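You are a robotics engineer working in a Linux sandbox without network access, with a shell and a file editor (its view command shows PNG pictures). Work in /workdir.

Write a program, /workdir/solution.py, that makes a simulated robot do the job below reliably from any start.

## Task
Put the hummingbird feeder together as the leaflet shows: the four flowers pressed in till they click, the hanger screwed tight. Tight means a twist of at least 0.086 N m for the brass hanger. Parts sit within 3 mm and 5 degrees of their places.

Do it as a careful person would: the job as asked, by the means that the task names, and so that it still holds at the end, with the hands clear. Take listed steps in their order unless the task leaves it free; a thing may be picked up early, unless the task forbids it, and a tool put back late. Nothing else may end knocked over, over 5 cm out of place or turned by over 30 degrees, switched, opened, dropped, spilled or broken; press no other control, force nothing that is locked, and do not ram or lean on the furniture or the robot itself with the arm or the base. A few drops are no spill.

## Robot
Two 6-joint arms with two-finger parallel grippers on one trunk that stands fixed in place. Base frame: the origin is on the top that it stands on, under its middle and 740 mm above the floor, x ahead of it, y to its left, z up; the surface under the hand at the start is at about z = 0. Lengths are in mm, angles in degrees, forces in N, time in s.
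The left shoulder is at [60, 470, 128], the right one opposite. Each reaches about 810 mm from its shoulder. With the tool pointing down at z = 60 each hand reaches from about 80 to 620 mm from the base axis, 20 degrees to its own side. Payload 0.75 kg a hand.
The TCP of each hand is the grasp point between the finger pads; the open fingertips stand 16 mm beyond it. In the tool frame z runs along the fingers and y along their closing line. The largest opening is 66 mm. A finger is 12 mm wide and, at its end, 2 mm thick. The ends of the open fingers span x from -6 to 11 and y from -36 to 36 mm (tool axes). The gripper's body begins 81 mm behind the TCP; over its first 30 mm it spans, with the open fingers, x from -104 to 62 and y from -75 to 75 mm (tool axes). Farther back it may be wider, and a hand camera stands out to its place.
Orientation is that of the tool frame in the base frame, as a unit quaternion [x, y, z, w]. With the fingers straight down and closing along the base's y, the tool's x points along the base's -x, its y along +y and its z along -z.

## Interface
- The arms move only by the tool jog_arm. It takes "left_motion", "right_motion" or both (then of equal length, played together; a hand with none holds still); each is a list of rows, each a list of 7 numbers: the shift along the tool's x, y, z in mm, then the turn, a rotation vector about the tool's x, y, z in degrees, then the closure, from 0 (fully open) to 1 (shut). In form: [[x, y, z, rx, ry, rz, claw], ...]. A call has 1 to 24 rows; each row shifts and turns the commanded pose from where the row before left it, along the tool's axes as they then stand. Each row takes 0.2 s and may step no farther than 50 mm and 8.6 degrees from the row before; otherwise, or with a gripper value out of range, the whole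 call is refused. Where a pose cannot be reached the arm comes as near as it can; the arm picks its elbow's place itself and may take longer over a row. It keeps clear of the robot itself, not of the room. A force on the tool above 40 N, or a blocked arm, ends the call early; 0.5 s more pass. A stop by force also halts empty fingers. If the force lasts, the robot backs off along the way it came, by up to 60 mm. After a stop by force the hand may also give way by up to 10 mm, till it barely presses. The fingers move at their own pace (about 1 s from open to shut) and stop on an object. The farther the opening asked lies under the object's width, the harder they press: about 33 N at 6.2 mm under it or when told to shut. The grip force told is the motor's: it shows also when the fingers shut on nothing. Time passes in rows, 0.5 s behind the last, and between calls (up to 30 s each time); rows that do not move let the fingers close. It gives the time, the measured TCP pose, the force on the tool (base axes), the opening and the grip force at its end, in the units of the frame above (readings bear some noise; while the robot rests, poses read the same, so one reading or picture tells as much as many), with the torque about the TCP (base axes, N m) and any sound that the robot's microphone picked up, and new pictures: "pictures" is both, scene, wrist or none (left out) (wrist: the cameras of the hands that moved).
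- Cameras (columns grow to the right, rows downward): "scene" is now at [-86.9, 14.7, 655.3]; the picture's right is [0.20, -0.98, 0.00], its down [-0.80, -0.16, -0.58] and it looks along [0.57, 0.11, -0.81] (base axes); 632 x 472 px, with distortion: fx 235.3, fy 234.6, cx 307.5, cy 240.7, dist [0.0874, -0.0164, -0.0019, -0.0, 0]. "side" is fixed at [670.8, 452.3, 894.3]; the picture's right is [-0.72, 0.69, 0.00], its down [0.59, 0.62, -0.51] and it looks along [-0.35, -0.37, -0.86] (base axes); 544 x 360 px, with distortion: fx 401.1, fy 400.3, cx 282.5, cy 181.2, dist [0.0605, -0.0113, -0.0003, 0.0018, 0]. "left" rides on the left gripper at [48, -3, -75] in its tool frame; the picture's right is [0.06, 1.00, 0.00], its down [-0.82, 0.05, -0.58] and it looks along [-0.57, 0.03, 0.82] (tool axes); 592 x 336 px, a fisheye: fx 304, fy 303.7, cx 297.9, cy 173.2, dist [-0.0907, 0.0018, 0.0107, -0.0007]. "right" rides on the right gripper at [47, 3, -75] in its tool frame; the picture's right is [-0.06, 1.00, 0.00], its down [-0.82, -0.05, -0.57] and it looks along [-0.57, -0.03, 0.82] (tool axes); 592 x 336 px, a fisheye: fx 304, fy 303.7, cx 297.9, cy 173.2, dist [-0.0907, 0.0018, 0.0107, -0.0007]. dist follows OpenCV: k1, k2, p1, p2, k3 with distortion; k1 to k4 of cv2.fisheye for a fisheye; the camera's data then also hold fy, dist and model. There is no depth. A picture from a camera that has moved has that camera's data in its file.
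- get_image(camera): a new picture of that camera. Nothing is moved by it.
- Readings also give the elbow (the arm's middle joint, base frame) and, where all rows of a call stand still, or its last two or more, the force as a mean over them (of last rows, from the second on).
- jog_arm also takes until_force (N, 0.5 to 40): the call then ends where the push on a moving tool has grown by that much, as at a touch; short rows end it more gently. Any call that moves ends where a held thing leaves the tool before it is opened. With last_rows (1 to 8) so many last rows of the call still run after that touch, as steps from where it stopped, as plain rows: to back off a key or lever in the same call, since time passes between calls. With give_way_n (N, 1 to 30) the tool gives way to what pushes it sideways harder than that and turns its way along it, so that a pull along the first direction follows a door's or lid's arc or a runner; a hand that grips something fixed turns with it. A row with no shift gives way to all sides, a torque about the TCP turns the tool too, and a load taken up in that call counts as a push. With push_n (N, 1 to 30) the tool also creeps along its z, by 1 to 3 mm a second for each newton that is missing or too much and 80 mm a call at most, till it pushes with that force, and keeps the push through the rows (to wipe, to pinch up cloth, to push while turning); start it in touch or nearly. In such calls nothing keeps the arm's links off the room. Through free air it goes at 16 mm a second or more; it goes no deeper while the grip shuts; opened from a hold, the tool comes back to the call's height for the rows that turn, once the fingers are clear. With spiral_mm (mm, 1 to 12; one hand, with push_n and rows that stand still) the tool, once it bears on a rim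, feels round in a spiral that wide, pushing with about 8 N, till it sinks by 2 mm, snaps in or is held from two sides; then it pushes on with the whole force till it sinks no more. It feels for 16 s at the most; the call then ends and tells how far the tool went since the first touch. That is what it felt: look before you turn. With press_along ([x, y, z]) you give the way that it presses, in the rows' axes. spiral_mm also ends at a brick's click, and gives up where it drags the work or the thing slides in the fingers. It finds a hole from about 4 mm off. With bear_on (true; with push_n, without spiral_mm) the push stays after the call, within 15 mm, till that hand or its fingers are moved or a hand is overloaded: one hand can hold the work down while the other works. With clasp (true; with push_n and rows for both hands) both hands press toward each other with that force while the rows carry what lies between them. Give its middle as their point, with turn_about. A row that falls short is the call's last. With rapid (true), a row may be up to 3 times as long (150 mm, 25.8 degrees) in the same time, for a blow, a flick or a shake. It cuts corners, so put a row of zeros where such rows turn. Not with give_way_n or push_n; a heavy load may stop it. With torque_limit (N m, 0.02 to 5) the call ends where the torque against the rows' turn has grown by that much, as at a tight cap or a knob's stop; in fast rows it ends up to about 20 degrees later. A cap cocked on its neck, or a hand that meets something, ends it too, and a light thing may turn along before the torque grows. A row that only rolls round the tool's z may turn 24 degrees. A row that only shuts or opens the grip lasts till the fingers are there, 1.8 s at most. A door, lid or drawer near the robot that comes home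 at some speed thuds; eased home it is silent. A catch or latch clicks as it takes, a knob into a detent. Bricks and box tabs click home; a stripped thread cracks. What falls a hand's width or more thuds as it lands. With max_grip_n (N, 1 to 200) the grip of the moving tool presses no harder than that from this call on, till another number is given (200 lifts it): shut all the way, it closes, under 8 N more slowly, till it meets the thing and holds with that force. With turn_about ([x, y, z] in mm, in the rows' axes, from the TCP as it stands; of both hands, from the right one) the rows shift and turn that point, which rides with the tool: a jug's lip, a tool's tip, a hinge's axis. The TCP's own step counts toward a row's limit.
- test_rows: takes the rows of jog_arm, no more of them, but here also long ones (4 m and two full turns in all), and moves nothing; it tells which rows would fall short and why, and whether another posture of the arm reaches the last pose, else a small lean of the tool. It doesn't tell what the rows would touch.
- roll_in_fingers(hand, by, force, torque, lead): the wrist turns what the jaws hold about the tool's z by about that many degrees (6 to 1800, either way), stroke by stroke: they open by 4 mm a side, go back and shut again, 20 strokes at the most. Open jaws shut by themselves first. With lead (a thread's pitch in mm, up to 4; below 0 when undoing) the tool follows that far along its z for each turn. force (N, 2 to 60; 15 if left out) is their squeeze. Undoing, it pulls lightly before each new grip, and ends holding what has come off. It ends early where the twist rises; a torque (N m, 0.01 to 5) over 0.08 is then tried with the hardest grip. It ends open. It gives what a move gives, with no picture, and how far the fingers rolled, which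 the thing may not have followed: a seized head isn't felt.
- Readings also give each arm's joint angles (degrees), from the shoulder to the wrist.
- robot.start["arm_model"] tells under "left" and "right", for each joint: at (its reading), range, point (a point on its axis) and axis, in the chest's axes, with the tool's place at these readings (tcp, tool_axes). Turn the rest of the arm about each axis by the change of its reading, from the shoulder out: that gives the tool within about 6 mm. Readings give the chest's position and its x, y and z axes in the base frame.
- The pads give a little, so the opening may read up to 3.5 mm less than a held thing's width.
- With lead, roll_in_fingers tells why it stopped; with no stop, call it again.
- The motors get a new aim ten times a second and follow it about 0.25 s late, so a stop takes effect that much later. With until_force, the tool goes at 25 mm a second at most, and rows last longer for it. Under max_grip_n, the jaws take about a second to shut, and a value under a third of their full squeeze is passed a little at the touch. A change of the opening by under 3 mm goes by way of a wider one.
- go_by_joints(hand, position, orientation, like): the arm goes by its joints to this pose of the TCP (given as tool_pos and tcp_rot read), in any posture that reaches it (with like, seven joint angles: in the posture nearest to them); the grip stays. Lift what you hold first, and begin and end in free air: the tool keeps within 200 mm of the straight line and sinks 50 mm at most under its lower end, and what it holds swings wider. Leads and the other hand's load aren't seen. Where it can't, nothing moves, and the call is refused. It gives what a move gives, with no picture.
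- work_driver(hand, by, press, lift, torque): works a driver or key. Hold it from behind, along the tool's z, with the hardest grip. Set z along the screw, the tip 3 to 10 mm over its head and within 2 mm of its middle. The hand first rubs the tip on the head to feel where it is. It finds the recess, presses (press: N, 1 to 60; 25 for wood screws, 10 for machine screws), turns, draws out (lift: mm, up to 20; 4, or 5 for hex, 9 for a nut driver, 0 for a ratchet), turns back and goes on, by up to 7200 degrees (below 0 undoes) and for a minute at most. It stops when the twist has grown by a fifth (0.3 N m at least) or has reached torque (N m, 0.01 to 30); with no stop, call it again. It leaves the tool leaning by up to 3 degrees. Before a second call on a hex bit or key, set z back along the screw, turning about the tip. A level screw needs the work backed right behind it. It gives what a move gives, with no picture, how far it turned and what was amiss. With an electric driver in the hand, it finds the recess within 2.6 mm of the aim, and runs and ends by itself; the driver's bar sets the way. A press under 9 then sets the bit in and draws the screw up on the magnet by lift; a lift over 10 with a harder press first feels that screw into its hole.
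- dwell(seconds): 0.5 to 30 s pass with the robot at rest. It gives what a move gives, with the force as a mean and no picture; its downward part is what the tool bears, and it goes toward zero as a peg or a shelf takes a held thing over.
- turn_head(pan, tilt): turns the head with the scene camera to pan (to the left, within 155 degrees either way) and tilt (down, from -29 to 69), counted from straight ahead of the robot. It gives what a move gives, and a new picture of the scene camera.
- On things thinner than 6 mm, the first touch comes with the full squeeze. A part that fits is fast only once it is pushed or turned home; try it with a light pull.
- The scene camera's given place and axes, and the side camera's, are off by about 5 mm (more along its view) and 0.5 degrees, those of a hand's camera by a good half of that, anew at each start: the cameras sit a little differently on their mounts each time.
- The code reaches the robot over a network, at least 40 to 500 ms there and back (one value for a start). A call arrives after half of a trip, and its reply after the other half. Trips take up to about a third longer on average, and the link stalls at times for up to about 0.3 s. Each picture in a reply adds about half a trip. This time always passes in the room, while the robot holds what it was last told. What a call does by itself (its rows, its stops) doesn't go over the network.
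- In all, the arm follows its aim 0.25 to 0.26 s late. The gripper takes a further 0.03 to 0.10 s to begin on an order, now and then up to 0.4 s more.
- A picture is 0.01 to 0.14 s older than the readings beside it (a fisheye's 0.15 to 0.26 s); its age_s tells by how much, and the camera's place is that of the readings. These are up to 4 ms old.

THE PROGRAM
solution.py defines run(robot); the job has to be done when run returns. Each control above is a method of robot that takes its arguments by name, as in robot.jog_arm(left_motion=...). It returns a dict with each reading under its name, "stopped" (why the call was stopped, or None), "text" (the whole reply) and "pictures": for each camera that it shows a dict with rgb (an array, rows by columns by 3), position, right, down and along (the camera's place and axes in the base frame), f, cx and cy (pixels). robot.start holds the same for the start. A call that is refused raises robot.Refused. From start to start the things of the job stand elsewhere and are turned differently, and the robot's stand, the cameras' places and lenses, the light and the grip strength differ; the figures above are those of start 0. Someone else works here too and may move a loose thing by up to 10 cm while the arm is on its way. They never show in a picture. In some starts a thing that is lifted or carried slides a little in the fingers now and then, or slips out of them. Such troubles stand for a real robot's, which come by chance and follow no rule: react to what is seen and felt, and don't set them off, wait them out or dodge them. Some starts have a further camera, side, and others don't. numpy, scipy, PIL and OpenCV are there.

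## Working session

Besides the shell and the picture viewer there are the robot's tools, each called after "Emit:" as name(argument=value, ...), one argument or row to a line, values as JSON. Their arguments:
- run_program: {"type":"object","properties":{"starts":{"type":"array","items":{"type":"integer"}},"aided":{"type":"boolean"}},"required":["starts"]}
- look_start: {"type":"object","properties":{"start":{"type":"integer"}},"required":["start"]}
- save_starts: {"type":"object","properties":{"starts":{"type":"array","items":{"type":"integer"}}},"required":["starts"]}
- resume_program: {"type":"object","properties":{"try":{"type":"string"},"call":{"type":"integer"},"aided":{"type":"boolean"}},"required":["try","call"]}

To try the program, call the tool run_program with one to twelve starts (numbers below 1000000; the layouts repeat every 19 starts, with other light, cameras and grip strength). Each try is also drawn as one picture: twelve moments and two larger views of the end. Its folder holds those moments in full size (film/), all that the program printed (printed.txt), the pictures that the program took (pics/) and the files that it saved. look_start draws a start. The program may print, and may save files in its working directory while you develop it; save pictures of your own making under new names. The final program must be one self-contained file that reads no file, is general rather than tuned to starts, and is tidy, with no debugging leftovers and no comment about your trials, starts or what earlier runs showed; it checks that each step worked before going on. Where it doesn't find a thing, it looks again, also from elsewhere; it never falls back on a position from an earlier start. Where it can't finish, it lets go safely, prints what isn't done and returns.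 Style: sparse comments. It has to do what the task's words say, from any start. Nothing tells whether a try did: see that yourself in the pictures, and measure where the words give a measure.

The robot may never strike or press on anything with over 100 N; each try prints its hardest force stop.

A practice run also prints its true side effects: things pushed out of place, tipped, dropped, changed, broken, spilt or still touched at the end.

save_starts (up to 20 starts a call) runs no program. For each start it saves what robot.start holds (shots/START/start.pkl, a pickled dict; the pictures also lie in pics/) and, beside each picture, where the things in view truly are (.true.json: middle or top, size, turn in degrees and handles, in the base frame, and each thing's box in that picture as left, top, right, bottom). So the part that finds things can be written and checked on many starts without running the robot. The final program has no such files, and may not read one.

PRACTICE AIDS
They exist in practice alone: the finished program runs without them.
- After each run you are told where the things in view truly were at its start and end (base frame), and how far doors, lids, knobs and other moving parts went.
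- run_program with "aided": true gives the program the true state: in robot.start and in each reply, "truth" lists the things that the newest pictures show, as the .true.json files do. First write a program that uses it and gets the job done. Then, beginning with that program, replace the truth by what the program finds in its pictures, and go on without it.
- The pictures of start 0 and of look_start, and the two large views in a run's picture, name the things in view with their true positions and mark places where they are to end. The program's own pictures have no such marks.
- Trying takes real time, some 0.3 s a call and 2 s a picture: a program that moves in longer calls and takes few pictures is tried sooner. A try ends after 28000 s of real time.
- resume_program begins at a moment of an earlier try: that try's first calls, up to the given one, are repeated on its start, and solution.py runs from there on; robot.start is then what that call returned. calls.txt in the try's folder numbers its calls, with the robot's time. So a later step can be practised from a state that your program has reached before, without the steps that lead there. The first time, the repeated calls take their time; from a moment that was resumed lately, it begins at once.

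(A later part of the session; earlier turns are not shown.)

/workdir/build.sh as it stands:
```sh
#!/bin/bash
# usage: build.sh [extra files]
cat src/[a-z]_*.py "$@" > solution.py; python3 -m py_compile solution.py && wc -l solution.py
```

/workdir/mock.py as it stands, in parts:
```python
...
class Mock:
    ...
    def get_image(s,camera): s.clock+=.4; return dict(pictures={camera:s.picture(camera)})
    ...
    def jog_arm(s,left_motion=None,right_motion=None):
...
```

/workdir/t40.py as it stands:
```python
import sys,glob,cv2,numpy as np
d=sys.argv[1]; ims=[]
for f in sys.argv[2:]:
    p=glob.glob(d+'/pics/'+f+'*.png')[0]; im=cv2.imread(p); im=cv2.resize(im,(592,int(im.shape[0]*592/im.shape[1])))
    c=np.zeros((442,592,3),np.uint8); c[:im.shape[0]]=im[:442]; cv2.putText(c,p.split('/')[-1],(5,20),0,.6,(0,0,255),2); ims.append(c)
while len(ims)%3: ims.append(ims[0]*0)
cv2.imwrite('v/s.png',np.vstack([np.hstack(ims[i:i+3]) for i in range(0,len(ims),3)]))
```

View /workdir/runs/033_start820507/film.png

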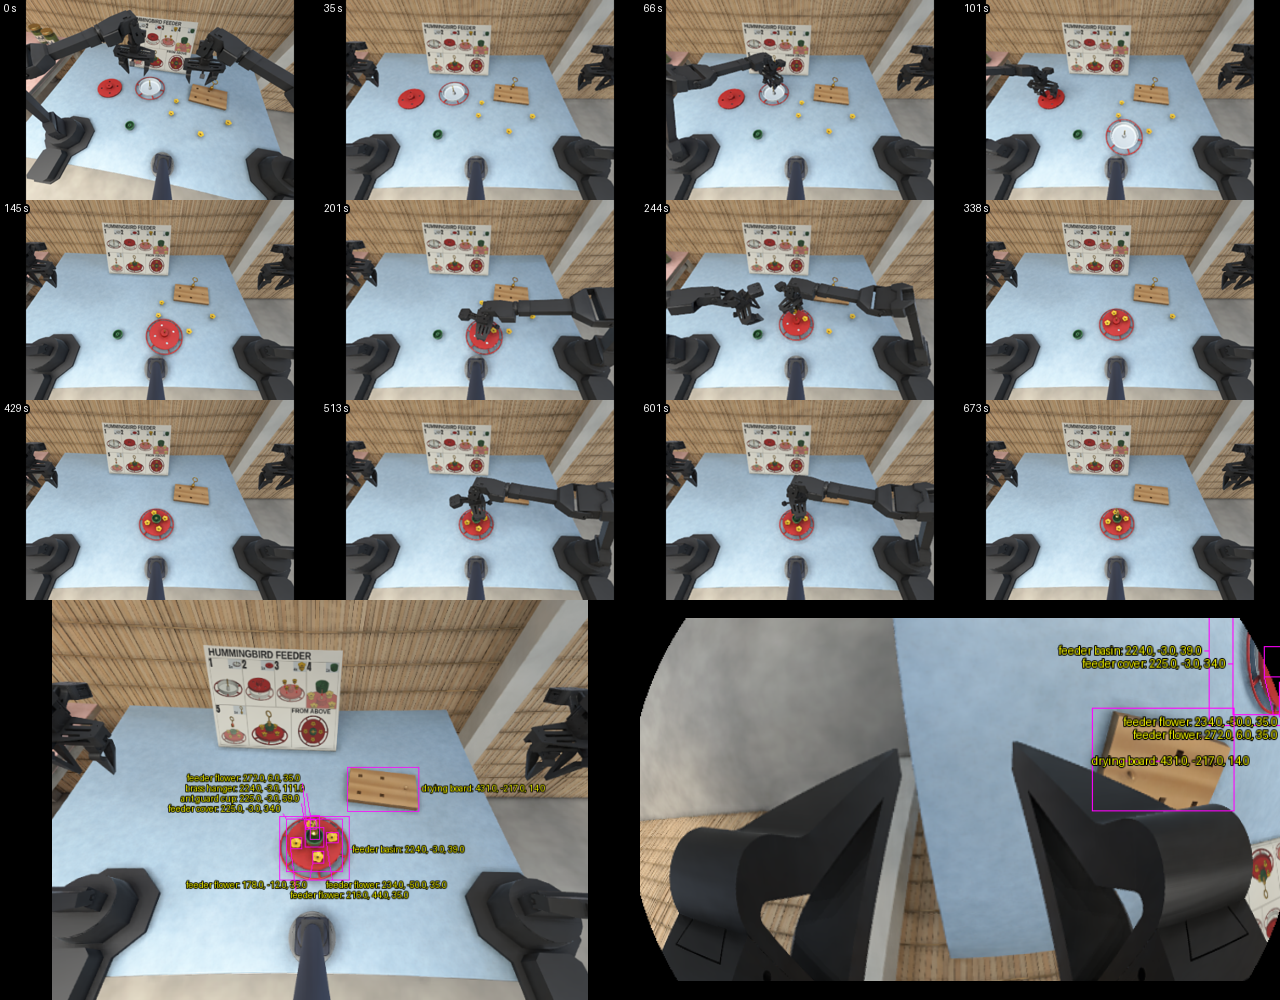

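```bash
cd /workdir && python3 t40.py runs/033_start820507 355_right 358_right 359_left 365_right 368_right 369_left
```

```text
(no output)
```

View /workdir/v/s.png

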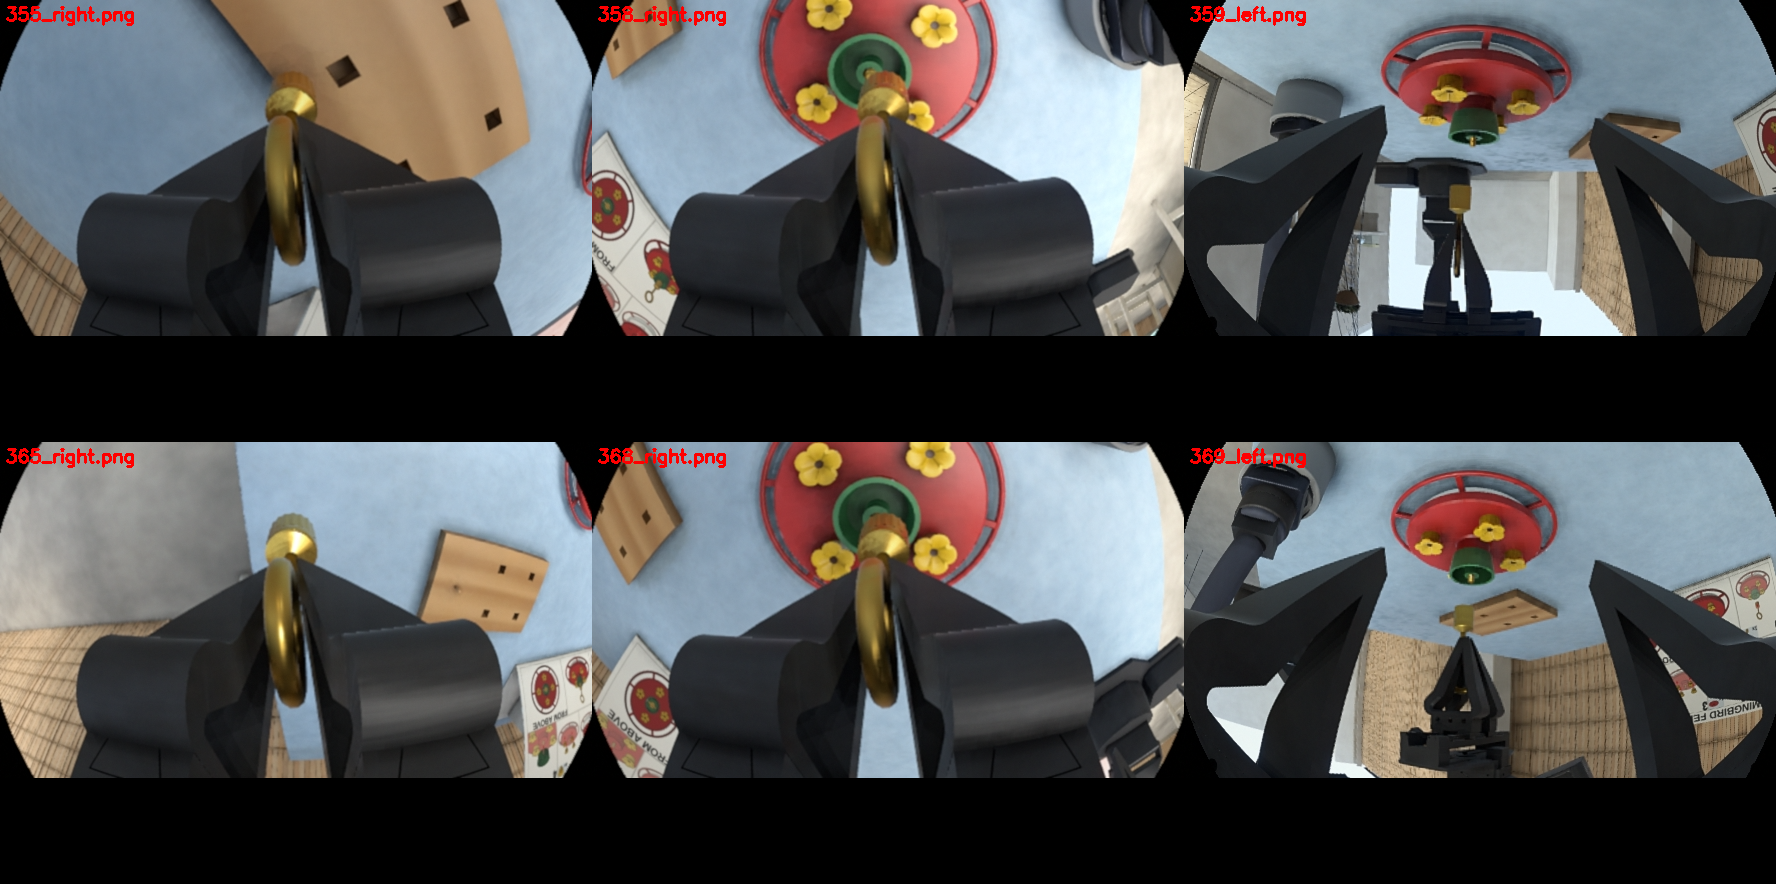

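```bash
cd /workdir && python3 - <<'E'
import cv2,numpy as np,glob
rows=[]
for d,crop in (('runs/033_start208763',None),('runs/033_start517730',None)):
    fs=sorted(glob.glob(d+'/pics/*_scene.png')); print(d,[f.split('/')[-1][:3] for f in fs])
    ims=[]
    for f in fs[2:12]:
        im=cv2.imread(f)[120:350,150:480].copy(); cv2.putText(im,f.split('/')[-1][:3],(5,20),0,.6,(0,0,255),2); ims.append(im)
    while len(ims)<10: ims.append(ims[0]*0)
    rows+= [np.hstack(ims[:5]),np.hstack(ims[5:])]
cv2.imwrite('v/s.png',np.vstack(rows))
E
```

```text
runs/033_start208763 ['000', '008', '028', '070', '112', '147', '154', '180', '203', '226', '236', '275', '309', '369', '404']
runs/033_start517730 ['000', '008', '029', '065', '079', '119', '132', '165', '203', '238', '276', '288', '315']
```

View /workdir/v/s.png

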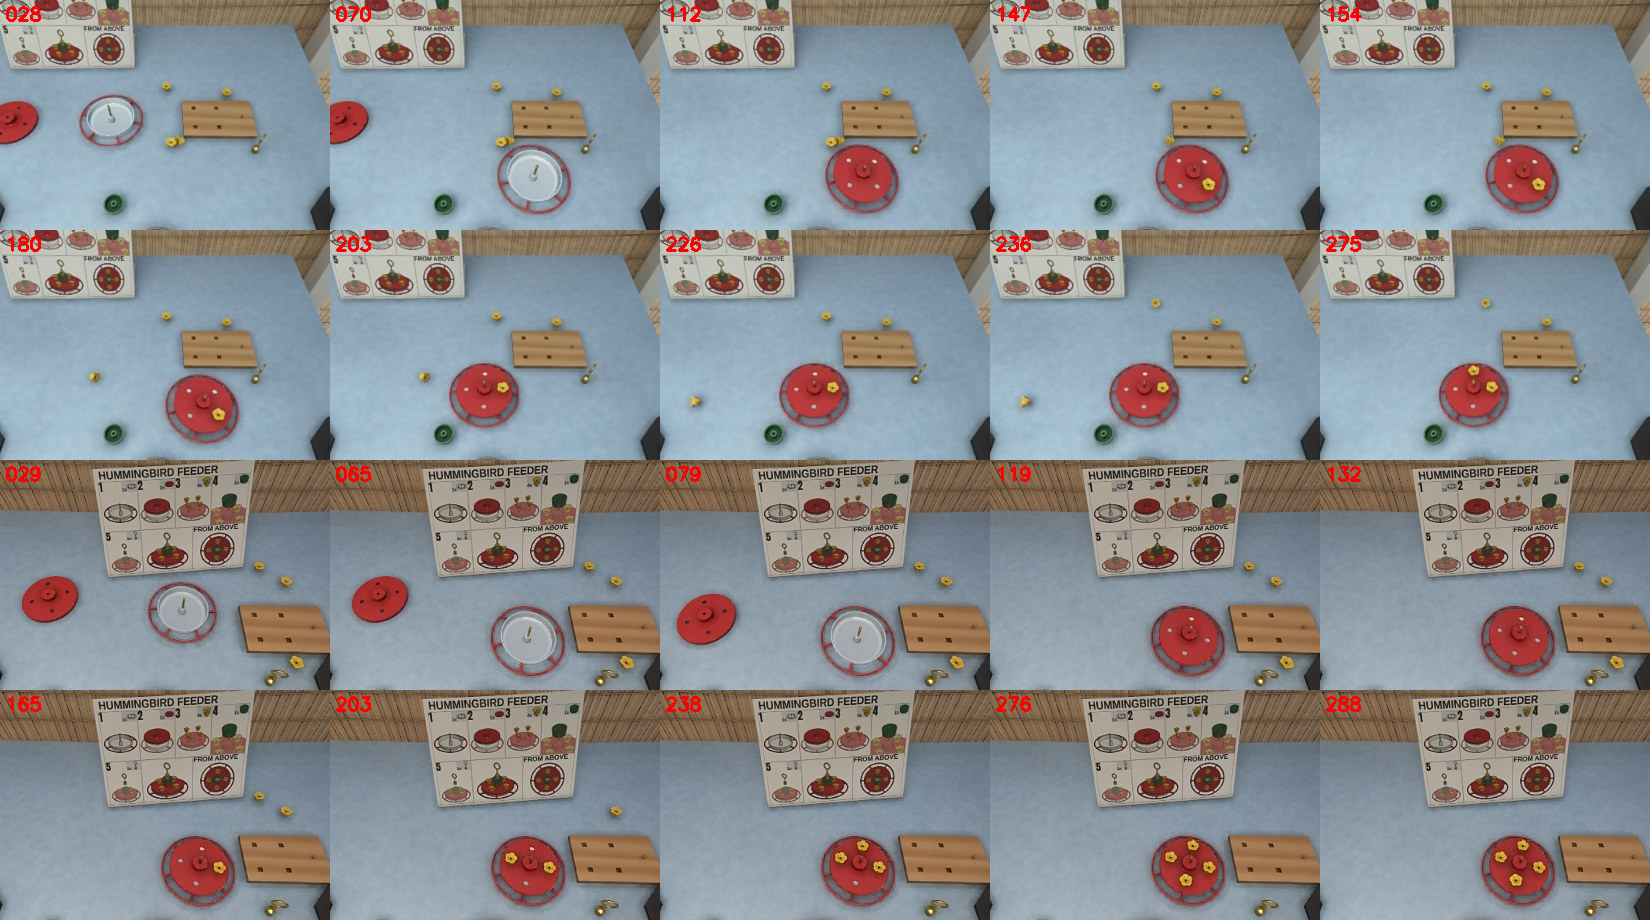

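```bash
cd /workdir && grep -E "left the" runs/0{15,16,17,18,19,20,21,22,23,24}_*/printed.txt 2>/dev/null | sed 's/printed.txt:Setback://; s/; the commanded.*//; s/runs\///' | cut -c1-130; for d in runs/03[123]_*; do echo -n "$(grep -c turn_head $d/calls.txt) "; done; echo; for d in runs/02[34]_*; do echo -n "$(grep -c turn_head $d/calls.txt) "; done
```

```text
015_start108/ the left arm stopped: stopped in row 7 (left hand): the held thing left the tool
015_start137/ the right arm stopped: stopped in row 8 (right hand): the held thing left the tool
016_start134/ the left arm stopped: stopped in row 10 (left hand): the held thing left the tool
016_start134/ the left arm stopped: stopped in row 7 (left hand): the held thing left the tool
019_start3016/ the left arm stopped: stopped in row 9 (left hand): the held thing left the tool
019_start3025/ the hanger has left the fingers
019_start3025/ the right arm stopped: stopped in row 1 (right hand): the held thing left the tool
019_start3025/ the hanger has left the fingers
020_start3037/ the cover has left the fingers
020_start3037/ the left arm stopped: stopped in row 1 (left hand): the held thing left the tool
021_start3055/ the left arm stopped: stopped in row 4 (left hand): the held thing left the tool
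022_start3073/ the left arm stopped: stopped in row 7 (left hand): the held thing left the tool
022_start3078/ the left arm stopped: stopped in row 5 (left hand): the held thing left the tool
022_start3079/ the right arm stopped: stopped in row 1 (right hand): the held thing left the tool
023_start3086/ the hanger has left the fingers
024_start3094/ the left arm stopped: stopped in row 8 (left hand): the held thing left the tool
024_start3096/ the cover has left the fingers
024_start3096/ the left arm stopped: stopped in row 1 (left hand): the held thing left the tool
024_start3098/ the left arm stopped: stopped in row 8 (left hand): the held thing left the tool
024_start3101/ the cover has left the fingers
024_start3101/ the left arm stopped: stopped in row 1 (left hand): the held thing left the tool
024_start3103/ the right arm stopped: stopped in row 14 (right hand): the held thing left the tool
024_start3103/ the hanger has left the fingers
024_start3103/ the left arm stopped: stopped in row 1 (left hand): the held thing left the tool
024_start3103/ the left arm stopped: stopped in row 8 (left hand): the held thing left the tool
10 9 11 10 9 10 9 12 11 10 12 10 9 14 12 11 10 9 9 10 9 12 10 9 11 14 11 12 10 12 11 12 9 11 11 10 
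10 10 11 9 9 10 11 11 10 9 11 9 11 12 10 13 11 11 13 10 13 10 21 9 
```

```bash
cd /workdir; cmp solution.py old/solution_031.py
```

```text
(no output)
```

Emit:
run_program(
  starts=[3103,3101,3098,3096,3094,3086,3079,3078],
)

```text
start 3103: the program ran to its end; ended at 678 s after 420 calls; force stops 0; side effects: none; picture: runs/034_start3103/film.png
truly, at the start (base frame, mm): feeder basin middle [402.0, -95.0, 39.0], turned 88.0 degrees; feeder cover middle [380.0, 143.0, 14.0], turned 132.0 degrees; ant guard cup middle [154.0, 179.0, 11.0], turned 168.0 degrees; brass hanger middle [209.0, -300.0, 42.0], turned 160.0 degrees; feeder flower middle [211.0, -140.0, 12.0], turned 142.0 degrees; feeder flower middle [481.0, -364.0, 12.0], turned -77.0 degrees; feeder flower middle [262.0, -198.0, 12.0], turned -69.0 degrees; feeder flower middle [428.0, -288.0, 12.0], turned -46.0 degrees; drying board middle [320.0, -330.0, 14.0], turned -90.0 degrees; feeder leaflet middle [618.0, -67.0, 133.0], turned -92.0 degrees
truly, at the end (base frame, mm): feeder basin middle [227.0, -2.0, 39.0], turned 104.0 degrees; feeder cover middle [228.0, -2.0, 34.0], turned 104.0 degrees; ant guard cup middle [228.0, -2.0, 59.0], turned 113.0 degrees; brass hanger middle [227.0, -2.0, 111.0], turned -149.0 degrees; feeder flower middle [182.0, -14.0, 35.0], turned 117.0 degrees; feeder flower middle [275.0, 9.0, 35.0], turned 5.0 degrees; feeder flower middle [217.0, 44.0, 35.0], turned -80.0 degrees; feeder flower middle [240.0, -49.0, 35.0], turned 5.0 degrees; drying board middle [320.0, -330.0, 14.0], turned -90.0 degrees
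The cover is in, seen 1.0 mm from its place.
The flower is in, seen 0.4 mm from its place.
The flower is in, seen 0.8 mm from its place.
The flower is in, seen 1.2 mm from its place.
The flower is in, seen 0.8 mm from its place.
The ant guard cup is in, seen 0.3 mm from its place.
The hanger is in, seen 0.4 mm from its place.
The feeder is put together.

start 3101: the program ran to its end; ended at 736 s after 430 calls; force stops 0; side effects: none; picture: runs/034_start3101/film.png
truly, at the start (base frame, mm): feeder basin middle [379.0, 40.0, 39.0], turned -40.0 degrees; feeder cover middle [366.0, 303.0, 14.0], turned -106.0 degrees; ant guard cup middle [195.0, 213.0, 11.0], turned -179.0 degrees; brass hanger middle [321.0, -431.0, 7.0], turned -8.0 degrees; feeder flower middle [200.0, -162.0, 12.0], turned 3.0 degrees; feeder flower middle [488.0, -372.0, 12.0], turned -152.0 degrees; feeder flower middle [174.0, -216.0, 12.0], turned -8.0 degrees; feeder flower middle [458.0, -152.0, 12.0], turned 34.0 degrees; drying board middle [351.0, -271.0, 14.0], turned -89.0 degrees; feeder leaflet middle [709.0, 126.0, 133.0], turned -89.0 degrees
truly, at the end (base frame, mm): feeder basin middle [232.0, -8.0, 39.0], turned -78.0 degrees; feeder cover middle [232.0, -8.0, 34.0], turned -168.0 degrees; ant guard cup middle [233.0, -9.0, 59.0], turned 119.0 degrees; brass hanger middle [232.0, -8.0, 111.0], turned 27.0 degrees; feeder flower middle [185.0, -18.0, 35.0], turned -12.0 degrees; feeder flower middle [223.0, 39.0, 35.0], turned -94.0 degrees; feeder flower middle [279.0, 1.0, 35.0], turned -26.0 degrees; feeder flower middle [242.0, -55.0, 35.0], turned 60.0 degrees; drying board middle [351.0, -271.0, 14.0], turned -89.0 degrees
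The cover is in, seen 0.9 mm from its place.
The flower is in, seen 0.7 mm from its place.
The flower is in, seen 0.3 mm from its place.
The flower is in, seen 1.1 mm from its place.
The flower is in, seen 1.1 mm from its place.
The ant guard cup is in, seen 0.7 mm from its place.
The hanger is in, seen 0.1 mm from its place.
The feeder is put together.

start 3098: the program ran to its end; ended at 653 s after 433 calls; force stops 0; side effects: none; picture: runs/034_start3098/film.png
truly, at the start (base frame, mm): feeder basin middle [351.0, 80.0, 39.0], turned -38.0 degrees; feeder cover middle [306.0, 442.0, 14.0], turned -125.0 degrees; ant guard cup middle [132.0, 141.0, 11.0], turned 136.0 degrees; brass hanger middle [245.0, -99.0, 42.0], turned -54.0 degrees; feeder flower middle [479.0, -273.0, 12.0], turned 165.0 degrees; feeder flower middle [534.0, -28.0, 12.0], turned -167.0 degrees; feeder flower middle [241.0, -183.0, 12.0], turned -17.0 degrees; feeder flower middle [499.0, -217.0, 12.0], turned 159.0 degrees; drying board middle [370.0, -180.0, 14.0], turned -90.0 degrees; feeder leaflet middle [641.0, 309.0, 133.0], turned -86.0 degrees
truly, at the end (base frame, mm): feeder basin middle [226.0, 16.0, 39.0], turned -74.0 degrees; feeder cover middle [227.0, 16.0, 34.0], turned 166.0 degrees; ant guard cup middle [226.0, 15.0, 59.0], turned 138.0 degrees; brass hanger middle [226.0, 16.0, 111.0], turned -145.0 degrees; feeder flower middle [238.0, 63.0, 35.0], turned -138.0 degrees; feeder flower middle [216.0, -31.0, 35.0], turned 163.0 degrees; feeder flower middle [273.0, 5.0, 35.0], turned -53.0 degrees; feeder flower middle [180.0, 27.0, 35.0], turned 152.0 degrees; drying board middle [370.0, -180.0, 14.0], turned -90.0 degrees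; feeder leaflet middle [641.0, 309.0, 133.0], turned -86.0 degrees
The cover is in, seen 0.8 mm from its place.
The flower is in, seen 1.0 mm from its place.
The flower is in, seen 0.8 mm from its place.
The flower is in, seen 0.5 mm from its place.
The flower is in, seen 0.3 mm from its place.
The ant guard cup is in, seen 1.9 mm from its place.
The hanger is in, seen 0.9 mm from its place.
The feeder is put together.

start 3096: the program ran to its end; ended at 644 s after 448 calls; force stops 0; side effects: none; picture: runs/034_start3096/film.png
truly, at the start (base frame, mm): feeder basin middle [269.0, -67.0, 39.0], turned 87.0 degrees; feeder cover middle [311.0, 308.0, 14.0], turned 20.0 degrees; ant guard cup middle [34.0, 245.0, 11.0], turned 120.0 degrees; brass hanger middle [86.0, -261.0, 42.0], turned -109.0 degrees; feeder flower middle [290.0, -525.0, 12.0], turned 124.0 degrees; feeder flower middle [364.0, -371.0, 12.0], turned -20.0 degrees; feeder flower middle [127.0, -329.0, 12.0], turned 104.0 degrees; feeder flower middle [420.0, -307.0, 12.0], turned -126.0 degrees; drying board middle [220.0, -330.0, 14.0], turned -90.0 degrees; canning jar middle [570.0, 800.0, 59.0], turned -101.0 degrees
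truly, at the end (base frame, mm): feeder basin middle [179.0, -105.0, 39.0], turned 85.0 degrees; feeder cover middle [178.0, -105.0, 34.0], turned 23.0 degrees; ant guard cup middle [179.0, -105.0, 59.0], turned 98.0 degrees; brass hanger middle [179.0, -105.0, 111.0], turned -152.0 degrees; feeder flower middle [159.0, -61.0, 35.0], turned 115.0 degrees; feeder flower middle [197.0, -149.0, 35.0], turned 59.0 degrees; feeder flower middle [134.0, -124.0, 35.0], turned 96.0 degrees; feeder flower middle [222.0, -86.0, 35.0], turned 37.0 degrees; drying board middle [220.0, -330.0, 14.0], turned -90.0 degrees
Setback: the cover is not where it was
Setback: the left arm stopped: stopped in row 8 (left hand): the held thing left the tool; the commanded pose is now the measured one
The cover is in, seen 0.6 mm from its place.
The flower is in, seen 1.0 mm from its place.
The flower is in, seen 0.9 mm from its place.
The flower is in, seen 0.6 mm from its place.
The flower is in, seen 0.9 mm from its place.
Setback: no clear way for the left arm
The ant guard cup is in, seen 0.8 mm from its place.
The hanger is in, seen 0.4 mm from its place.
The feeder is put together.

start 3094: the program ran to its end; ended at 732 s after 458 calls; force stops 0; side effects: none; picture: runs/034_start3094/film.png
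truly, at the start (base frame, mm): feeder basin middle [270.0, 27.0, 39.0], turned -166.0 degrees; feeder cover middle [366.0, 266.0, 14.0], turned 25.0 degrees; ant guard cup middle [195.0, 350.0, 11.0], turned -38.0 degrees; brass hanger middle [204.0, -259.0, 7.0], turned 124.0 degrees; feeder flower middle [521.0, -314.0, 12.0], turned -24.0 degrees; feeder flower middle [114.0, -92.0, 12.0], turned -85.0 degrees; feeder flower middle [504.0, -111.0, 12.0], turned -17.0 degrees; feeder flower middle [383.0, -393.0, 12.0], turned -28.0 degrees; drying board middle [320.0, -230.0, 14.0], turned -90.0 degrees; feeder leaflet middle [666.0, 159.0, 133.0], turned -91.0 degrees
truly, at the end (base frame, mm): feeder basin middle [250.0, -30.0, 39.0], turned 159.0 degrees; feeder cover middle [251.0, -30.0, 34.0], turned -20.0 degrees; ant guard cup middle [250.0, -30.0, 59.0], turned -59.0 degrees; brass hanger middle [250.0, -30.0, 111.0], turned -155.0 degrees; feeder flower middle [206.0, -14.0, 35.0], turned -11.0 degrees; feeder flower middle [234.0, -75.0, 35.0], turned -91.0 degrees; feeder flower middle [267.0, 15.0, 35.0], turned 15.0 degrees; feeder flower middle [296.0, -47.0, 35.0], turned -45.0 degrees; drying board middle [320.0, -230.0, 14.0], turned -90.0 degrees
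The cover is in, seen 0.4 mm from its place.
The flower is in, seen 1.1 mm from its place.
The flower is in, seen 0.8 mm from its place.
The flower is in, seen 0.9 mm from its place.
The flower is in, seen 0.6 mm from its place.
The ant guard cup is in, seen 1.7 mm from its place.
The hanger is in, seen 0.6 mm from its place.
The feeder is put together.

start 3086: the program ran to its end; ended at 563 s after 397 calls; force stops 0; side effects: none; picture: runs/034_start3086/film.png
truly, at the start (base frame, mm): feeder basin middle [444.0, 166.0, 39.0], turned -71.0 degrees; feeder cover middle [345.0, 431.0, 14.0], turned -59.0 degrees; ant guard cup middle [204.0, 234.0, 11.0], turned -2.0 degrees; brass hanger middle [411.0, -219.0, 58.0], turned 21.0 degrees; feeder flower middle [389.0, 11.0, 12.0], turned 12.0 degrees; feeder flower middle [128.0, -64.0, 12.0], turned -155.0 degrees; feeder flower middle [373.0, -383.0, 12.0], turned -146.0 degrees; feeder flower middle [530.0, -27.0, 12.0], turned 88.0 degrees; drying board middle [370.0, -180.0, 14.0], turned -90.0 degrees; feeder leaflet middle [704.0, 168.0, 133.0], turned -85.0 degrees
truly, at the end (base frame, mm): feeder basin middle [234.0, 2.0, 39.0], turned -127.0 degrees; feeder cover middle [235.0, 2.0, 34.0], turned -156.0 degrees; ant guard cup middle [235.0, 2.0, 59.0], turned -52.0 degrees; brass hanger middle [234.0, 2.0, 111.0], turned 27.0 degrees; feeder flower middle [254.0, -42.0, 35.0], turned -17.0 degrees; feeder flower middle [216.0, 46.0, 35.0], turned -144.0 degrees; feeder flower middle [279.0, 22.0, 35.0], turned -133.0 degrees; feeder flower middle [191.0, -17.0, 35.0], turned 84.0 degrees; drying board middle [370.0, -180.0, 14.0], turned -90.0 degrees
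The cover is in, seen 1.0 mm from its place.
The flower is in, seen 0.8 mm from its place.
The flower is in, seen 0.6 mm from its place.
The flower is in, seen 1.0 mm from its place.
The flower is in, seen 1.0 mm from its place.
The ant guard cup is in, seen 1.1 mm from its place.
The hanger is in, seen 0.3 mm from its place.
The feeder is put together.

start 3079: the program ran to its end; ended at 993 s after 602 calls; force stops 0; side effects: none; picture: runs/034_start3079/film.png
truly, at the start (base frame, mm): feeder basin middle [351.0, 80.0, 39.0], turned -38.0 degrees; feeder cover middle [306.0, 442.0, 14.0], turned -125.0 degrees; ant guard cup middle [132.0, 141.0, 11.0], turned 136.0 degrees; brass hanger middle [245.0, -99.0, 42.0], turned -54.0 degrees; feeder flower middle [479.0, -273.0, 12.0], turned 165.0 degrees; feeder flower middle [534.0, -28.0, 12.0], turned -167.0 degrees; feeder flower middle [241.0, -183.0, 12.0], turned -17.0 degrees; feeder flower middle [499.0, -217.0, 12.0], turned 159.0 degrees; drying board middle [370.0, -180.0, 14.0], turned -90.0 degrees; feeder leaflet middle [641.0, 309.0, 133.0], turned -86.0 degrees
truly, at the end (base frame, mm): feeder basin middle [214.0, 18.0, 39.0], turned -76.0 degrees; feeder cover middle [215.0, 18.0, 34.0], turned 167.0 degrees; ant guard cup middle [215.0, 18.0, 59.0], turned 152.0 degrees; brass hanger middle [214.0, 18.0, 111.0], turned -149.0 degrees; feeder flower middle [226.0, 65.0, 35.0], turned -172.0 degrees; feeder flower middle [204.0, -29.0, 35.0], turned 139.0 degrees; feeder flower middle [261.0, 7.0, 35.0], turned -53.0 degrees; feeder flower middle [168.0, 29.0, 35.0], turned 148.0 degrees; drying board middle [370.0, -180.0, 14.0], turned -90.0 degrees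; feeder leaflet middle [641.0, 309.0, 133.0], turned -86.0 degrees
The cover is in, seen 0.6 mm from its place.
The flower is in, seen 0.6 mm from its place.
The flower is in, seen 0.5 mm from its place.
The flower is in, seen 0.6 mm from its place.
A click is lacking.
The flower is in, seen 1.2 mm from its place.
A click is lacking.
The flower is in, seen 1.1 mm from its place.
A click is lacking.
The flower is in, seen 0.9 mm from its place.
A click is lacking.
The flower is in, seen 1.0 mm from its place.
A click is lacking.
The flower is in, seen 0.9 mm from its place.
A click is lacking.
The flower is in, seen 0.8 mm from its place.
The flower is in, seen 0.4 mm from its place.
A click is lacking.
The flower is in, seen 0.5 mm from its place.
A click is lacking.
The flower is in, seen 0.6 mm from its place.
Setback: the ant guard cup is not where it was
The ant guard cup is in, seen 0.4 mm from its place.
The hanger is in, seen 0.9 mm from its place.
Not done: a flower's click

start 3078: the program ran to its end; ended at 588 s after 403 calls; force stops 0; side effects: none; picture: runs/034_start3078/film.png
truly, at the start (base frame, mm): feeder basin middle [440.0, 10.0, 39.0], turned 91.0 degrees; feeder cover middle [533.0, 336.0, 14.0], turned -132.0 degrees; ant guard cup middle [230.0, 251.0, 11.0], turned 48.0 degrees; brass hanger middle [263.0, -154.0, 42.0], turned -116.0 degrees; feeder flower middle [495.0, -237.0, 12.0], turned -26.0 degrees; feeder flower middle [479.0, -129.0, 12.0], turned 141.0 degrees; feeder flower middle [270.0, 10.0, 12.0], turned -39.0 degrees; feeder flower middle [238.0, -267.0, 12.0], turned 150.0 degrees; drying board middle [370.0, -280.0, 14.0], turned -90.0 degrees; feeder leaflet middle [651.0, -5.0,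 133.0], turned -90.0 degrees
truly, at the end (base frame, mm): feeder basin middle [238.0, -9.0, 39.0], turned 46.0 degrees; feeder cover middle [238.0, -9.0, 34.0], turned 134.0 degrees; ant guard cup middle [238.0, -9.0, 59.0], turned 7.0 degrees; brass hanger middle [238.0, -9.0, 111.0], turned -149.0 degrees; feeder flower middle [271.0, -44.0, 35.0], turned -112.0 degrees; feeder flower middle [273.0, 24.0, 35.0], turned 87.0 degrees; feeder flower middle [205.0, 25.0, 35.0], turned -70.0 degrees; feeder flower middle [203.0, -43.0, 35.0], turned 164.0 degrees; drying board middle [370.0, -280.0, 14.0], turned -90.0 degrees
The cover is in, seen 0.5 mm from its place.
The flower is in, seen 0.6 mm from its place.
The flower is in, seen 1.0 mm from its place.
The flower is in, seen 0.4 mm from its place.
The flower is in, seen 0.7 mm from its place.
The ant guard cup is in, seen 0.3 mm from its place.
The hanger is in, seen 0.4 mm from its place.
The feeder is put together.
```

```bash
cd /workdir; awk '{printf "%s:%s:%s ",$1,$2,substr($4,1,1)}' runs/034_start3079/calls.txt | cut -d' ' -f95-250; ls runs/034_start3079/pics/*.png | xargs -n1 basename | sed 's/.png//' | awk -F_ '$1>110 && $1<290' | tr '\n' ' '; grep -h -i "heard\|snap\|pop" runs/0*/notes.txt | sed 's/.*>> //' | cut -c1-100 | sort | uniq -c | sort -rn | head -20
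```

```text
95:160.4:j 96:160.6:g 97:162.4:j 98:162.6:g 99:163.8:j 100:165.5:j 101:165.7:g 102:169.2:j 103:172.6:j 104:172.8:g 105:173.1:g 106:175.1:j 107:175.2:g 108:175.5:g 109:177.1:j 110:178.4:j 111:179.7:j 112:179.9:g 113:180.2:g 114:182.3:j 115:182.4:g 116:182.8:g 117:184.4:j 118:185.9:j 119:187.0:j 120:189.3:j 121:189.5:g 122:189.8:g 123:193.2:j 124:198.1:j 125:199.3:t 126:203.2:j 127:203.4:g 128:209.0:j 129:213.3:j 130:213.5:g 131:215.8:j 132:215.9:g 133:217.6:j 134:217.7:g 135:219.2:j 136:220.5:j 137:221.8:j 138:223.1:j 139:224.8:j 140:224.9:g 141:228.9:j 142:233.3:j 143:233.5:g 144:233.8:g 145:235.6:j 146:235.8:g 147:236.3:g 148:237.9:j 149:239.9:j 150:240.1:g 151:240.3:g 152:241.9:j 153:243.4:j 154:244.5:j 155:246.8:j 156:246.9:g 157:247.2:g 158:251.9:j 159:256.5:j 160:257.6:t 161:261.6:j 162:261.7:g 163:265.6:j 164:269.2:j 165:269.4:g 166:271.4:j 167:271.6:g 168:273.5:j 169:273.6:g 170:275.1:j 171:276.8:j 172:277.0:g 173:281.5:j 174:286.0:j 175:286.2:g 176:286.5:g 177:288.4:j 178:288.6:g 179:288.9:g 180:290.5:j 181:291.8:j 182:293.1:j 183:293.3:g 184:293.6:g 185:295.1:j 186:295.3:g 187:295.6:g 188:297.2:j 189:298.5:j 190:299.8:j 191:301.7:j 192:301.9:g 193:302.3:g 194:303.9:j 195:305.4:j 196:306.9:j 197:308.4:j 198:309.9:j 199:311.4:j 200:312.5:j 201:314.8:j 202:314.9:g 203:315.2:g 204:319.9:j 205:324.8:j 206:326.0:t 207:329.8:j 208:330.0:g 209:332.9:j 210:333.1:g 211:335.1:j 212:335.3:g 213:337.3:j 214:338.8:j 215:340.2:j 216:341.8:j 217:343.3:j 218:344.2:j 219:346.5:j 220:350.0:j 221:350.2:g 222:350.5:g 223:354.1:j 224:358.7:j 225:359.9:t 226:363.7:j 227:363.9:g 228:367.6:j 229:372.2:j 230:372.4:g 231:374.4:j 232:374.6:g 233:376.4:j 234:377.9:j 235:379.4:j 236:380.9:j 237:382.4:j 238:383.3:j 239:385.8:j 240:389.1:j 241:389.2:g 242:389.5:g 243:393.0:j 244:397.8:j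 245:399.0:t 246:402.9:j 247:403.0:g 248:406.2:j 249:406.4:g 250:408.4:j
114_right 116_right 118_right 122_right 126_right 127_left 129_right 130_left 134_right 135_left 138_right 139_left 144_right 145_left 149_scene 151_left 155_right 157_right 159_right 166_right 169_right 170_left 172_right 173_left 177_right 178_left 183_right 184_left 188_scene 190_left 193_right 196_right 198_right 201_right 205_right 206_left 208_right 209_left 213_right 214_left 216_right 217_left 223_right 224_left 233_right 234_left 238_scene 240_left 242_left 244_left 254_left 255_right 258_scene 260_left 263_right 265_right 275_right 276_left 279_scene 281_left 283_left 285_left     273 heard: snap
      7 heard: pop
      1 heard: thud
      1 [98 143s p40]    press -> left 2 <392.6 113.3 53.9 y135 t179.4> F [ 0.1 -1.1  1.6] snap
      1 [781 926s p321]    press -> right 2 <201.9 -267.5 51.5 y-135 t173.1> F [-0.1  0.5  6.3] snap
      1 [704 813s p291]    press -> right 2 <196.1 -271.7 67.1 y-120 t178.0> F [1.9 2.4 2.5] snap
      1 [601 893s p247]    press -> right 2 <188.1 -224.4 69.5 y-120 t178.6> F [1.4 1.5 0. ] snap
      1 [530 792s p199]    press -> right 2 <179.2 -181.1 38.8 y-0 t135.2> F [1.6 0.6 2.4] snap
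      1 [527 781s p219]    press -> left 2 <219.7 6.1 71.4 y105 t179.7> F [ 0.4 -1.   0.1] popsnap
      1 [514 828s p185]    press -> right 2 <195.5 -269.2 40.9 y119 t134.7> F [-0.1  1.3  2.5] snapthud
      1 [510 754s p192]   press -> right 2 <277.0 -41.5 169.1 y-105 t179.7> F [-1.  -2.1  0.3] snap
      1 [503 740s p210]    press -> left 2 <199.3 72.2 55.2 y106 t177.8> F [ 2.7 -2.4 -0.1] popsnap
      1 [502 738s p210]   press -> left 9 <199.5 72.3 55.3 y106 t177.7> F [ 0.7 -1.   1.8] popsnap
      1 [491 784s p177]   press -> right 2 <303.5 -62.1 166.8 y-105 t179.7> F [2.1 4.9 1. ] snapthud
      1 [476 764s p191]    press -> right 2 <471.2 -96.7 65.1 y-150 t174.9> F [ 0.9 -0.5  0.3] snap
      1 [464 841s p172]   press -> right 2 <221.1 -49.0 165.6 y-105 t179.8> F [0.6 1.8 0.9] snap
      1 [457 712s p170]   press -> right 2 <230.0 -37.1 163.2 y-105 t178.9> F [2.2 5.2 1.6] snap
      1 [452 680s p172]   press -> right 2 <277.0 -51.8 166.0 y-105 t179.6> F [-1.6 -1.5 -2.1] snap
      1 [443 657s p181]    press -> right 2 <241.7 53.3 49.7 y-119 t178.2> F [ 3.4 10.3  5.5] snap
      1 [441 690s p179]   press -> right 2 <256.5 -45.4 167.5 y-120 t179.6> F [1.2 1.4 1.2] snap
```

```bash
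cd /workdir && python3 t40.py runs/034_start3079 216_right 217_left 223_right 224_left 233_right 234_left && python3 -c "
import cv2,numpy as np
im=cv2.imread('v/s.png'); t=[cv2.resize(im[r*442:r*442+230,c*592+150:c*592+450],None,fx=1.6,fy=1.6) for r in range(2) for c in range(3)]
cv2.imwrite('v/s.png',np.vstack([np.hstack(t[0::2]),np.hstack(t[1::2])]))"
cat > solution.py <<'E'
def run(robot):
    print(robot.start['text'][:60].replace('\n', ' | '), 'HEARD', robot.start.get('heard'), robot.start['right_tool_pos'])
    for k in range(3):
        r = robot.jog_arm(right_motion=[[0, 0, -2, 0, 0, 0, 1]] * 4, pictures='scene' if k == 2 else 'none')
        print(r['right_tool_pos'], r['right_wrist_force'], 'HEARD', r.get('heard'), r['stopped'])
E
```

```text
(no output)
```

View /workdir/v/s.png

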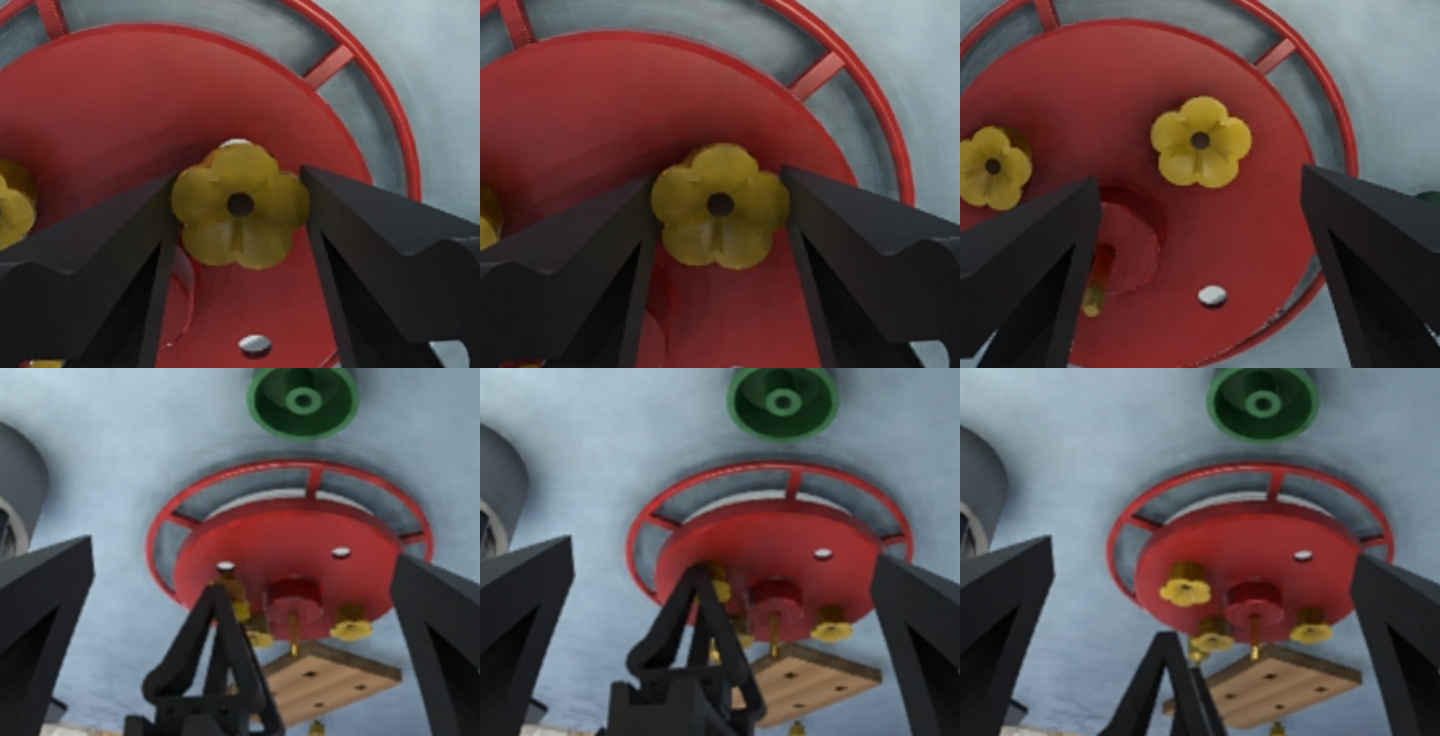

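Emit:
resume_program(
  try="034_start3079",
  call=194,
  aided=true,
)

```text
start 3079: the program ran to its end; ended at 309 s after 3 calls; force stops 0; side effects: hf flower4 is still touched; picture: runs/035_start3079/film.png
truly, at the start (base frame, mm): feeder basin middle [351.0, 80.0, 39.0], turned -38.0 degrees; feeder cover middle [306.0, 442.0, 14.0], turned -125.0 degrees; ant guard cup middle [132.0, 141.0, 11.0], turned 136.0 degrees; brass hanger middle [245.0, -99.0, 42.0], turned -54.0 degrees; feeder flower middle [479.0, -273.0, 12.0], turned 165.0 degrees; feeder flower middle [534.0, -28.0, 12.0], turned -167.0 degrees; feeder flower middle [241.0, -183.0, 12.0], turned -17.0 degrees; feeder flower middle [499.0, -217.0, 12.0], turned 159.0 degrees; drying board middle [370.0, -180.0, 14.0], turned -90.0 degrees; feeder leaflet middle [641.0, 309.0, 133.0], turned -86.0 degrees
truly, at the end (base frame, mm): feeder basin middle [210.0, 26.0, 39.0], turned -62.0 degrees; feeder cover middle [210.0, 26.0, 47.0], turned -179.0 degrees; ant guard cup middle [132.0, 141.0, 11.0], turned 136.0 degrees; brass hanger middle [245.0, -99.0, 42.0], turned -54.0 degrees; feeder flower middle [479.0, -273.0, 12.0], turned 165.0 degrees; feeder flower middle [211.0, -22.0, 49.0], turned 153.0 degrees; feeder flower middle [258.0, 27.0, 47.0], turned -39.0 degrees; feeder flower middle [162.0, 25.0, 48.0], turned 162.0 degrees; drying board middle [370.0, -180.0, 14.0], turned -90.0 degrees
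clock: 303.9 | left_tool_pos: [99.6, 166.0, 146.5] | left_tcp_ro HEARD None [170.8, 17.8, 52.3]
[170.1, 16.8, 54.6] [-1.9, -7.1, -2.6] HEARD None None
[170.2, 18.2, 61.1] [-1.2, -6.0, -2.4] HEARD None None
[169.9, 18.1, 65.4] [-0.1, -3.1, -2.8] HEARD None None
```

```bash
cd /workdir; cat > solution.py <<'E'
def run(robot):
    print('START', robot.start.get('heard'), robot.start.get('right_tool_pos'), [k for k in robot.start if 'left' not in k and 'right' not in k])
    for h in ('right', 'left'):
        r = robot.get_image(camera=h)
        print('IMG', list(r), r.get('heard'), r['text'][:150].replace('\n', ' | '))
    r = robot.jog_arm(right_motion=[[0, 0, 0, 0, 0, 0, 1]] * 2)
    print('STILL', r['right_tool_pos'], r.get('heard'))
    for k in range(3):
        r = robot.jog_arm(right_motion=[[0, 0, -2, 0, 0, 0, 1]] * 4, pictures='scene' if k == 2 else 'none')
        print(r['right_tool_pos'], r['right_wrist_force'], 'HEARD', r.get('heard'), r['stopped'])
E
```

```text
(no output)
```

Emit:
resume_program(
  try="034_start3079",
  call=191,
  aided=true,
)

```text
start 3079: the program ran to its end; ended at 308 s after 6 calls; force stops 0; side effects: hf flower4 is still touched; picture: runs/036_start3079/film.png
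truly, at the start (base frame, mm): feeder basin middle [351.0, 80.0, 39.0], turned -38.0 degrees; feeder cover middle [306.0, 442.0, 14.0], turned -125.0 degrees; ant guard cup middle [132.0, 141.0, 11.0], turned 136.0 degrees; brass hanger middle [245.0, -99.0, 42.0], turned -54.0 degrees; feeder flower middle [479.0, -273.0, 12.0], turned 165.0 degrees; feeder flower middle [534.0, -28.0, 12.0], turned -167.0 degrees; feeder flower middle [241.0, -183.0, 12.0], turned -17.0 degrees; feeder flower middle [499.0, -217.0, 12.0], turned 159.0 degrees; drying board middle [370.0, -180.0, 14.0], turned -90.0 degrees; feeder leaflet middle [641.0, 309.0, 133.0], turned -86.0 degrees
truly, at the end (base frame, mm): feeder basin middle [210.0, 22.0, 39.0], turned -61.0 degrees; feeder cover middle [210.0, 22.0, 43.0], turned -178.0 degrees; ant guard cup middle [132.0, 141.0, 11.0], turned 136.0 degrees; brass hanger middle [245.0, -99.0, 42.0], turned -54.0 degrees; feeder flower middle [479.0, -273.0, 12.0], turned 165.0 degrees; feeder flower middle [212.0, -26.0, 45.0], turned 154.0 degrees; feeder flower middle [258.0, 24.0, 44.0], turned -38.0 degrees; feeder flower middle [162.0, 20.0, 45.0], turned 162.0 degrees; drying board middle [370.0, -180.0, 14.0], turned -90.0 degrees
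START None [170.8, 17.3, 53.1] ['stopped', 'text', 'clock', 'chest position', 'chest axes', 'head pan, tilt', 'truth', 'pictures', 'arm_model']
IMG ['stopped', 'text', 'taken', 'truth', 'pictures'] None taken
IMG ['stopped', 'text', 'taken', 'truth', 'pictures'] None taken
STILL [170.4, 17.3, 52.3] None
[169.8, 14.1, 52.9] [-2.0, -6.1, -1.7] HEARD None None
[169.7, 13.8, 57.6] [-1.5, -5.7, -1.6] HEARD None None
[169.8, 13.6, 62.0] [-1.2, -3.3, -3.1] HEARD None None
```

```bash
cd /workdir && ./build.sh && cmp solution.py old/solution_031.py && echo same
```

```text
1915 solution.py
same
```

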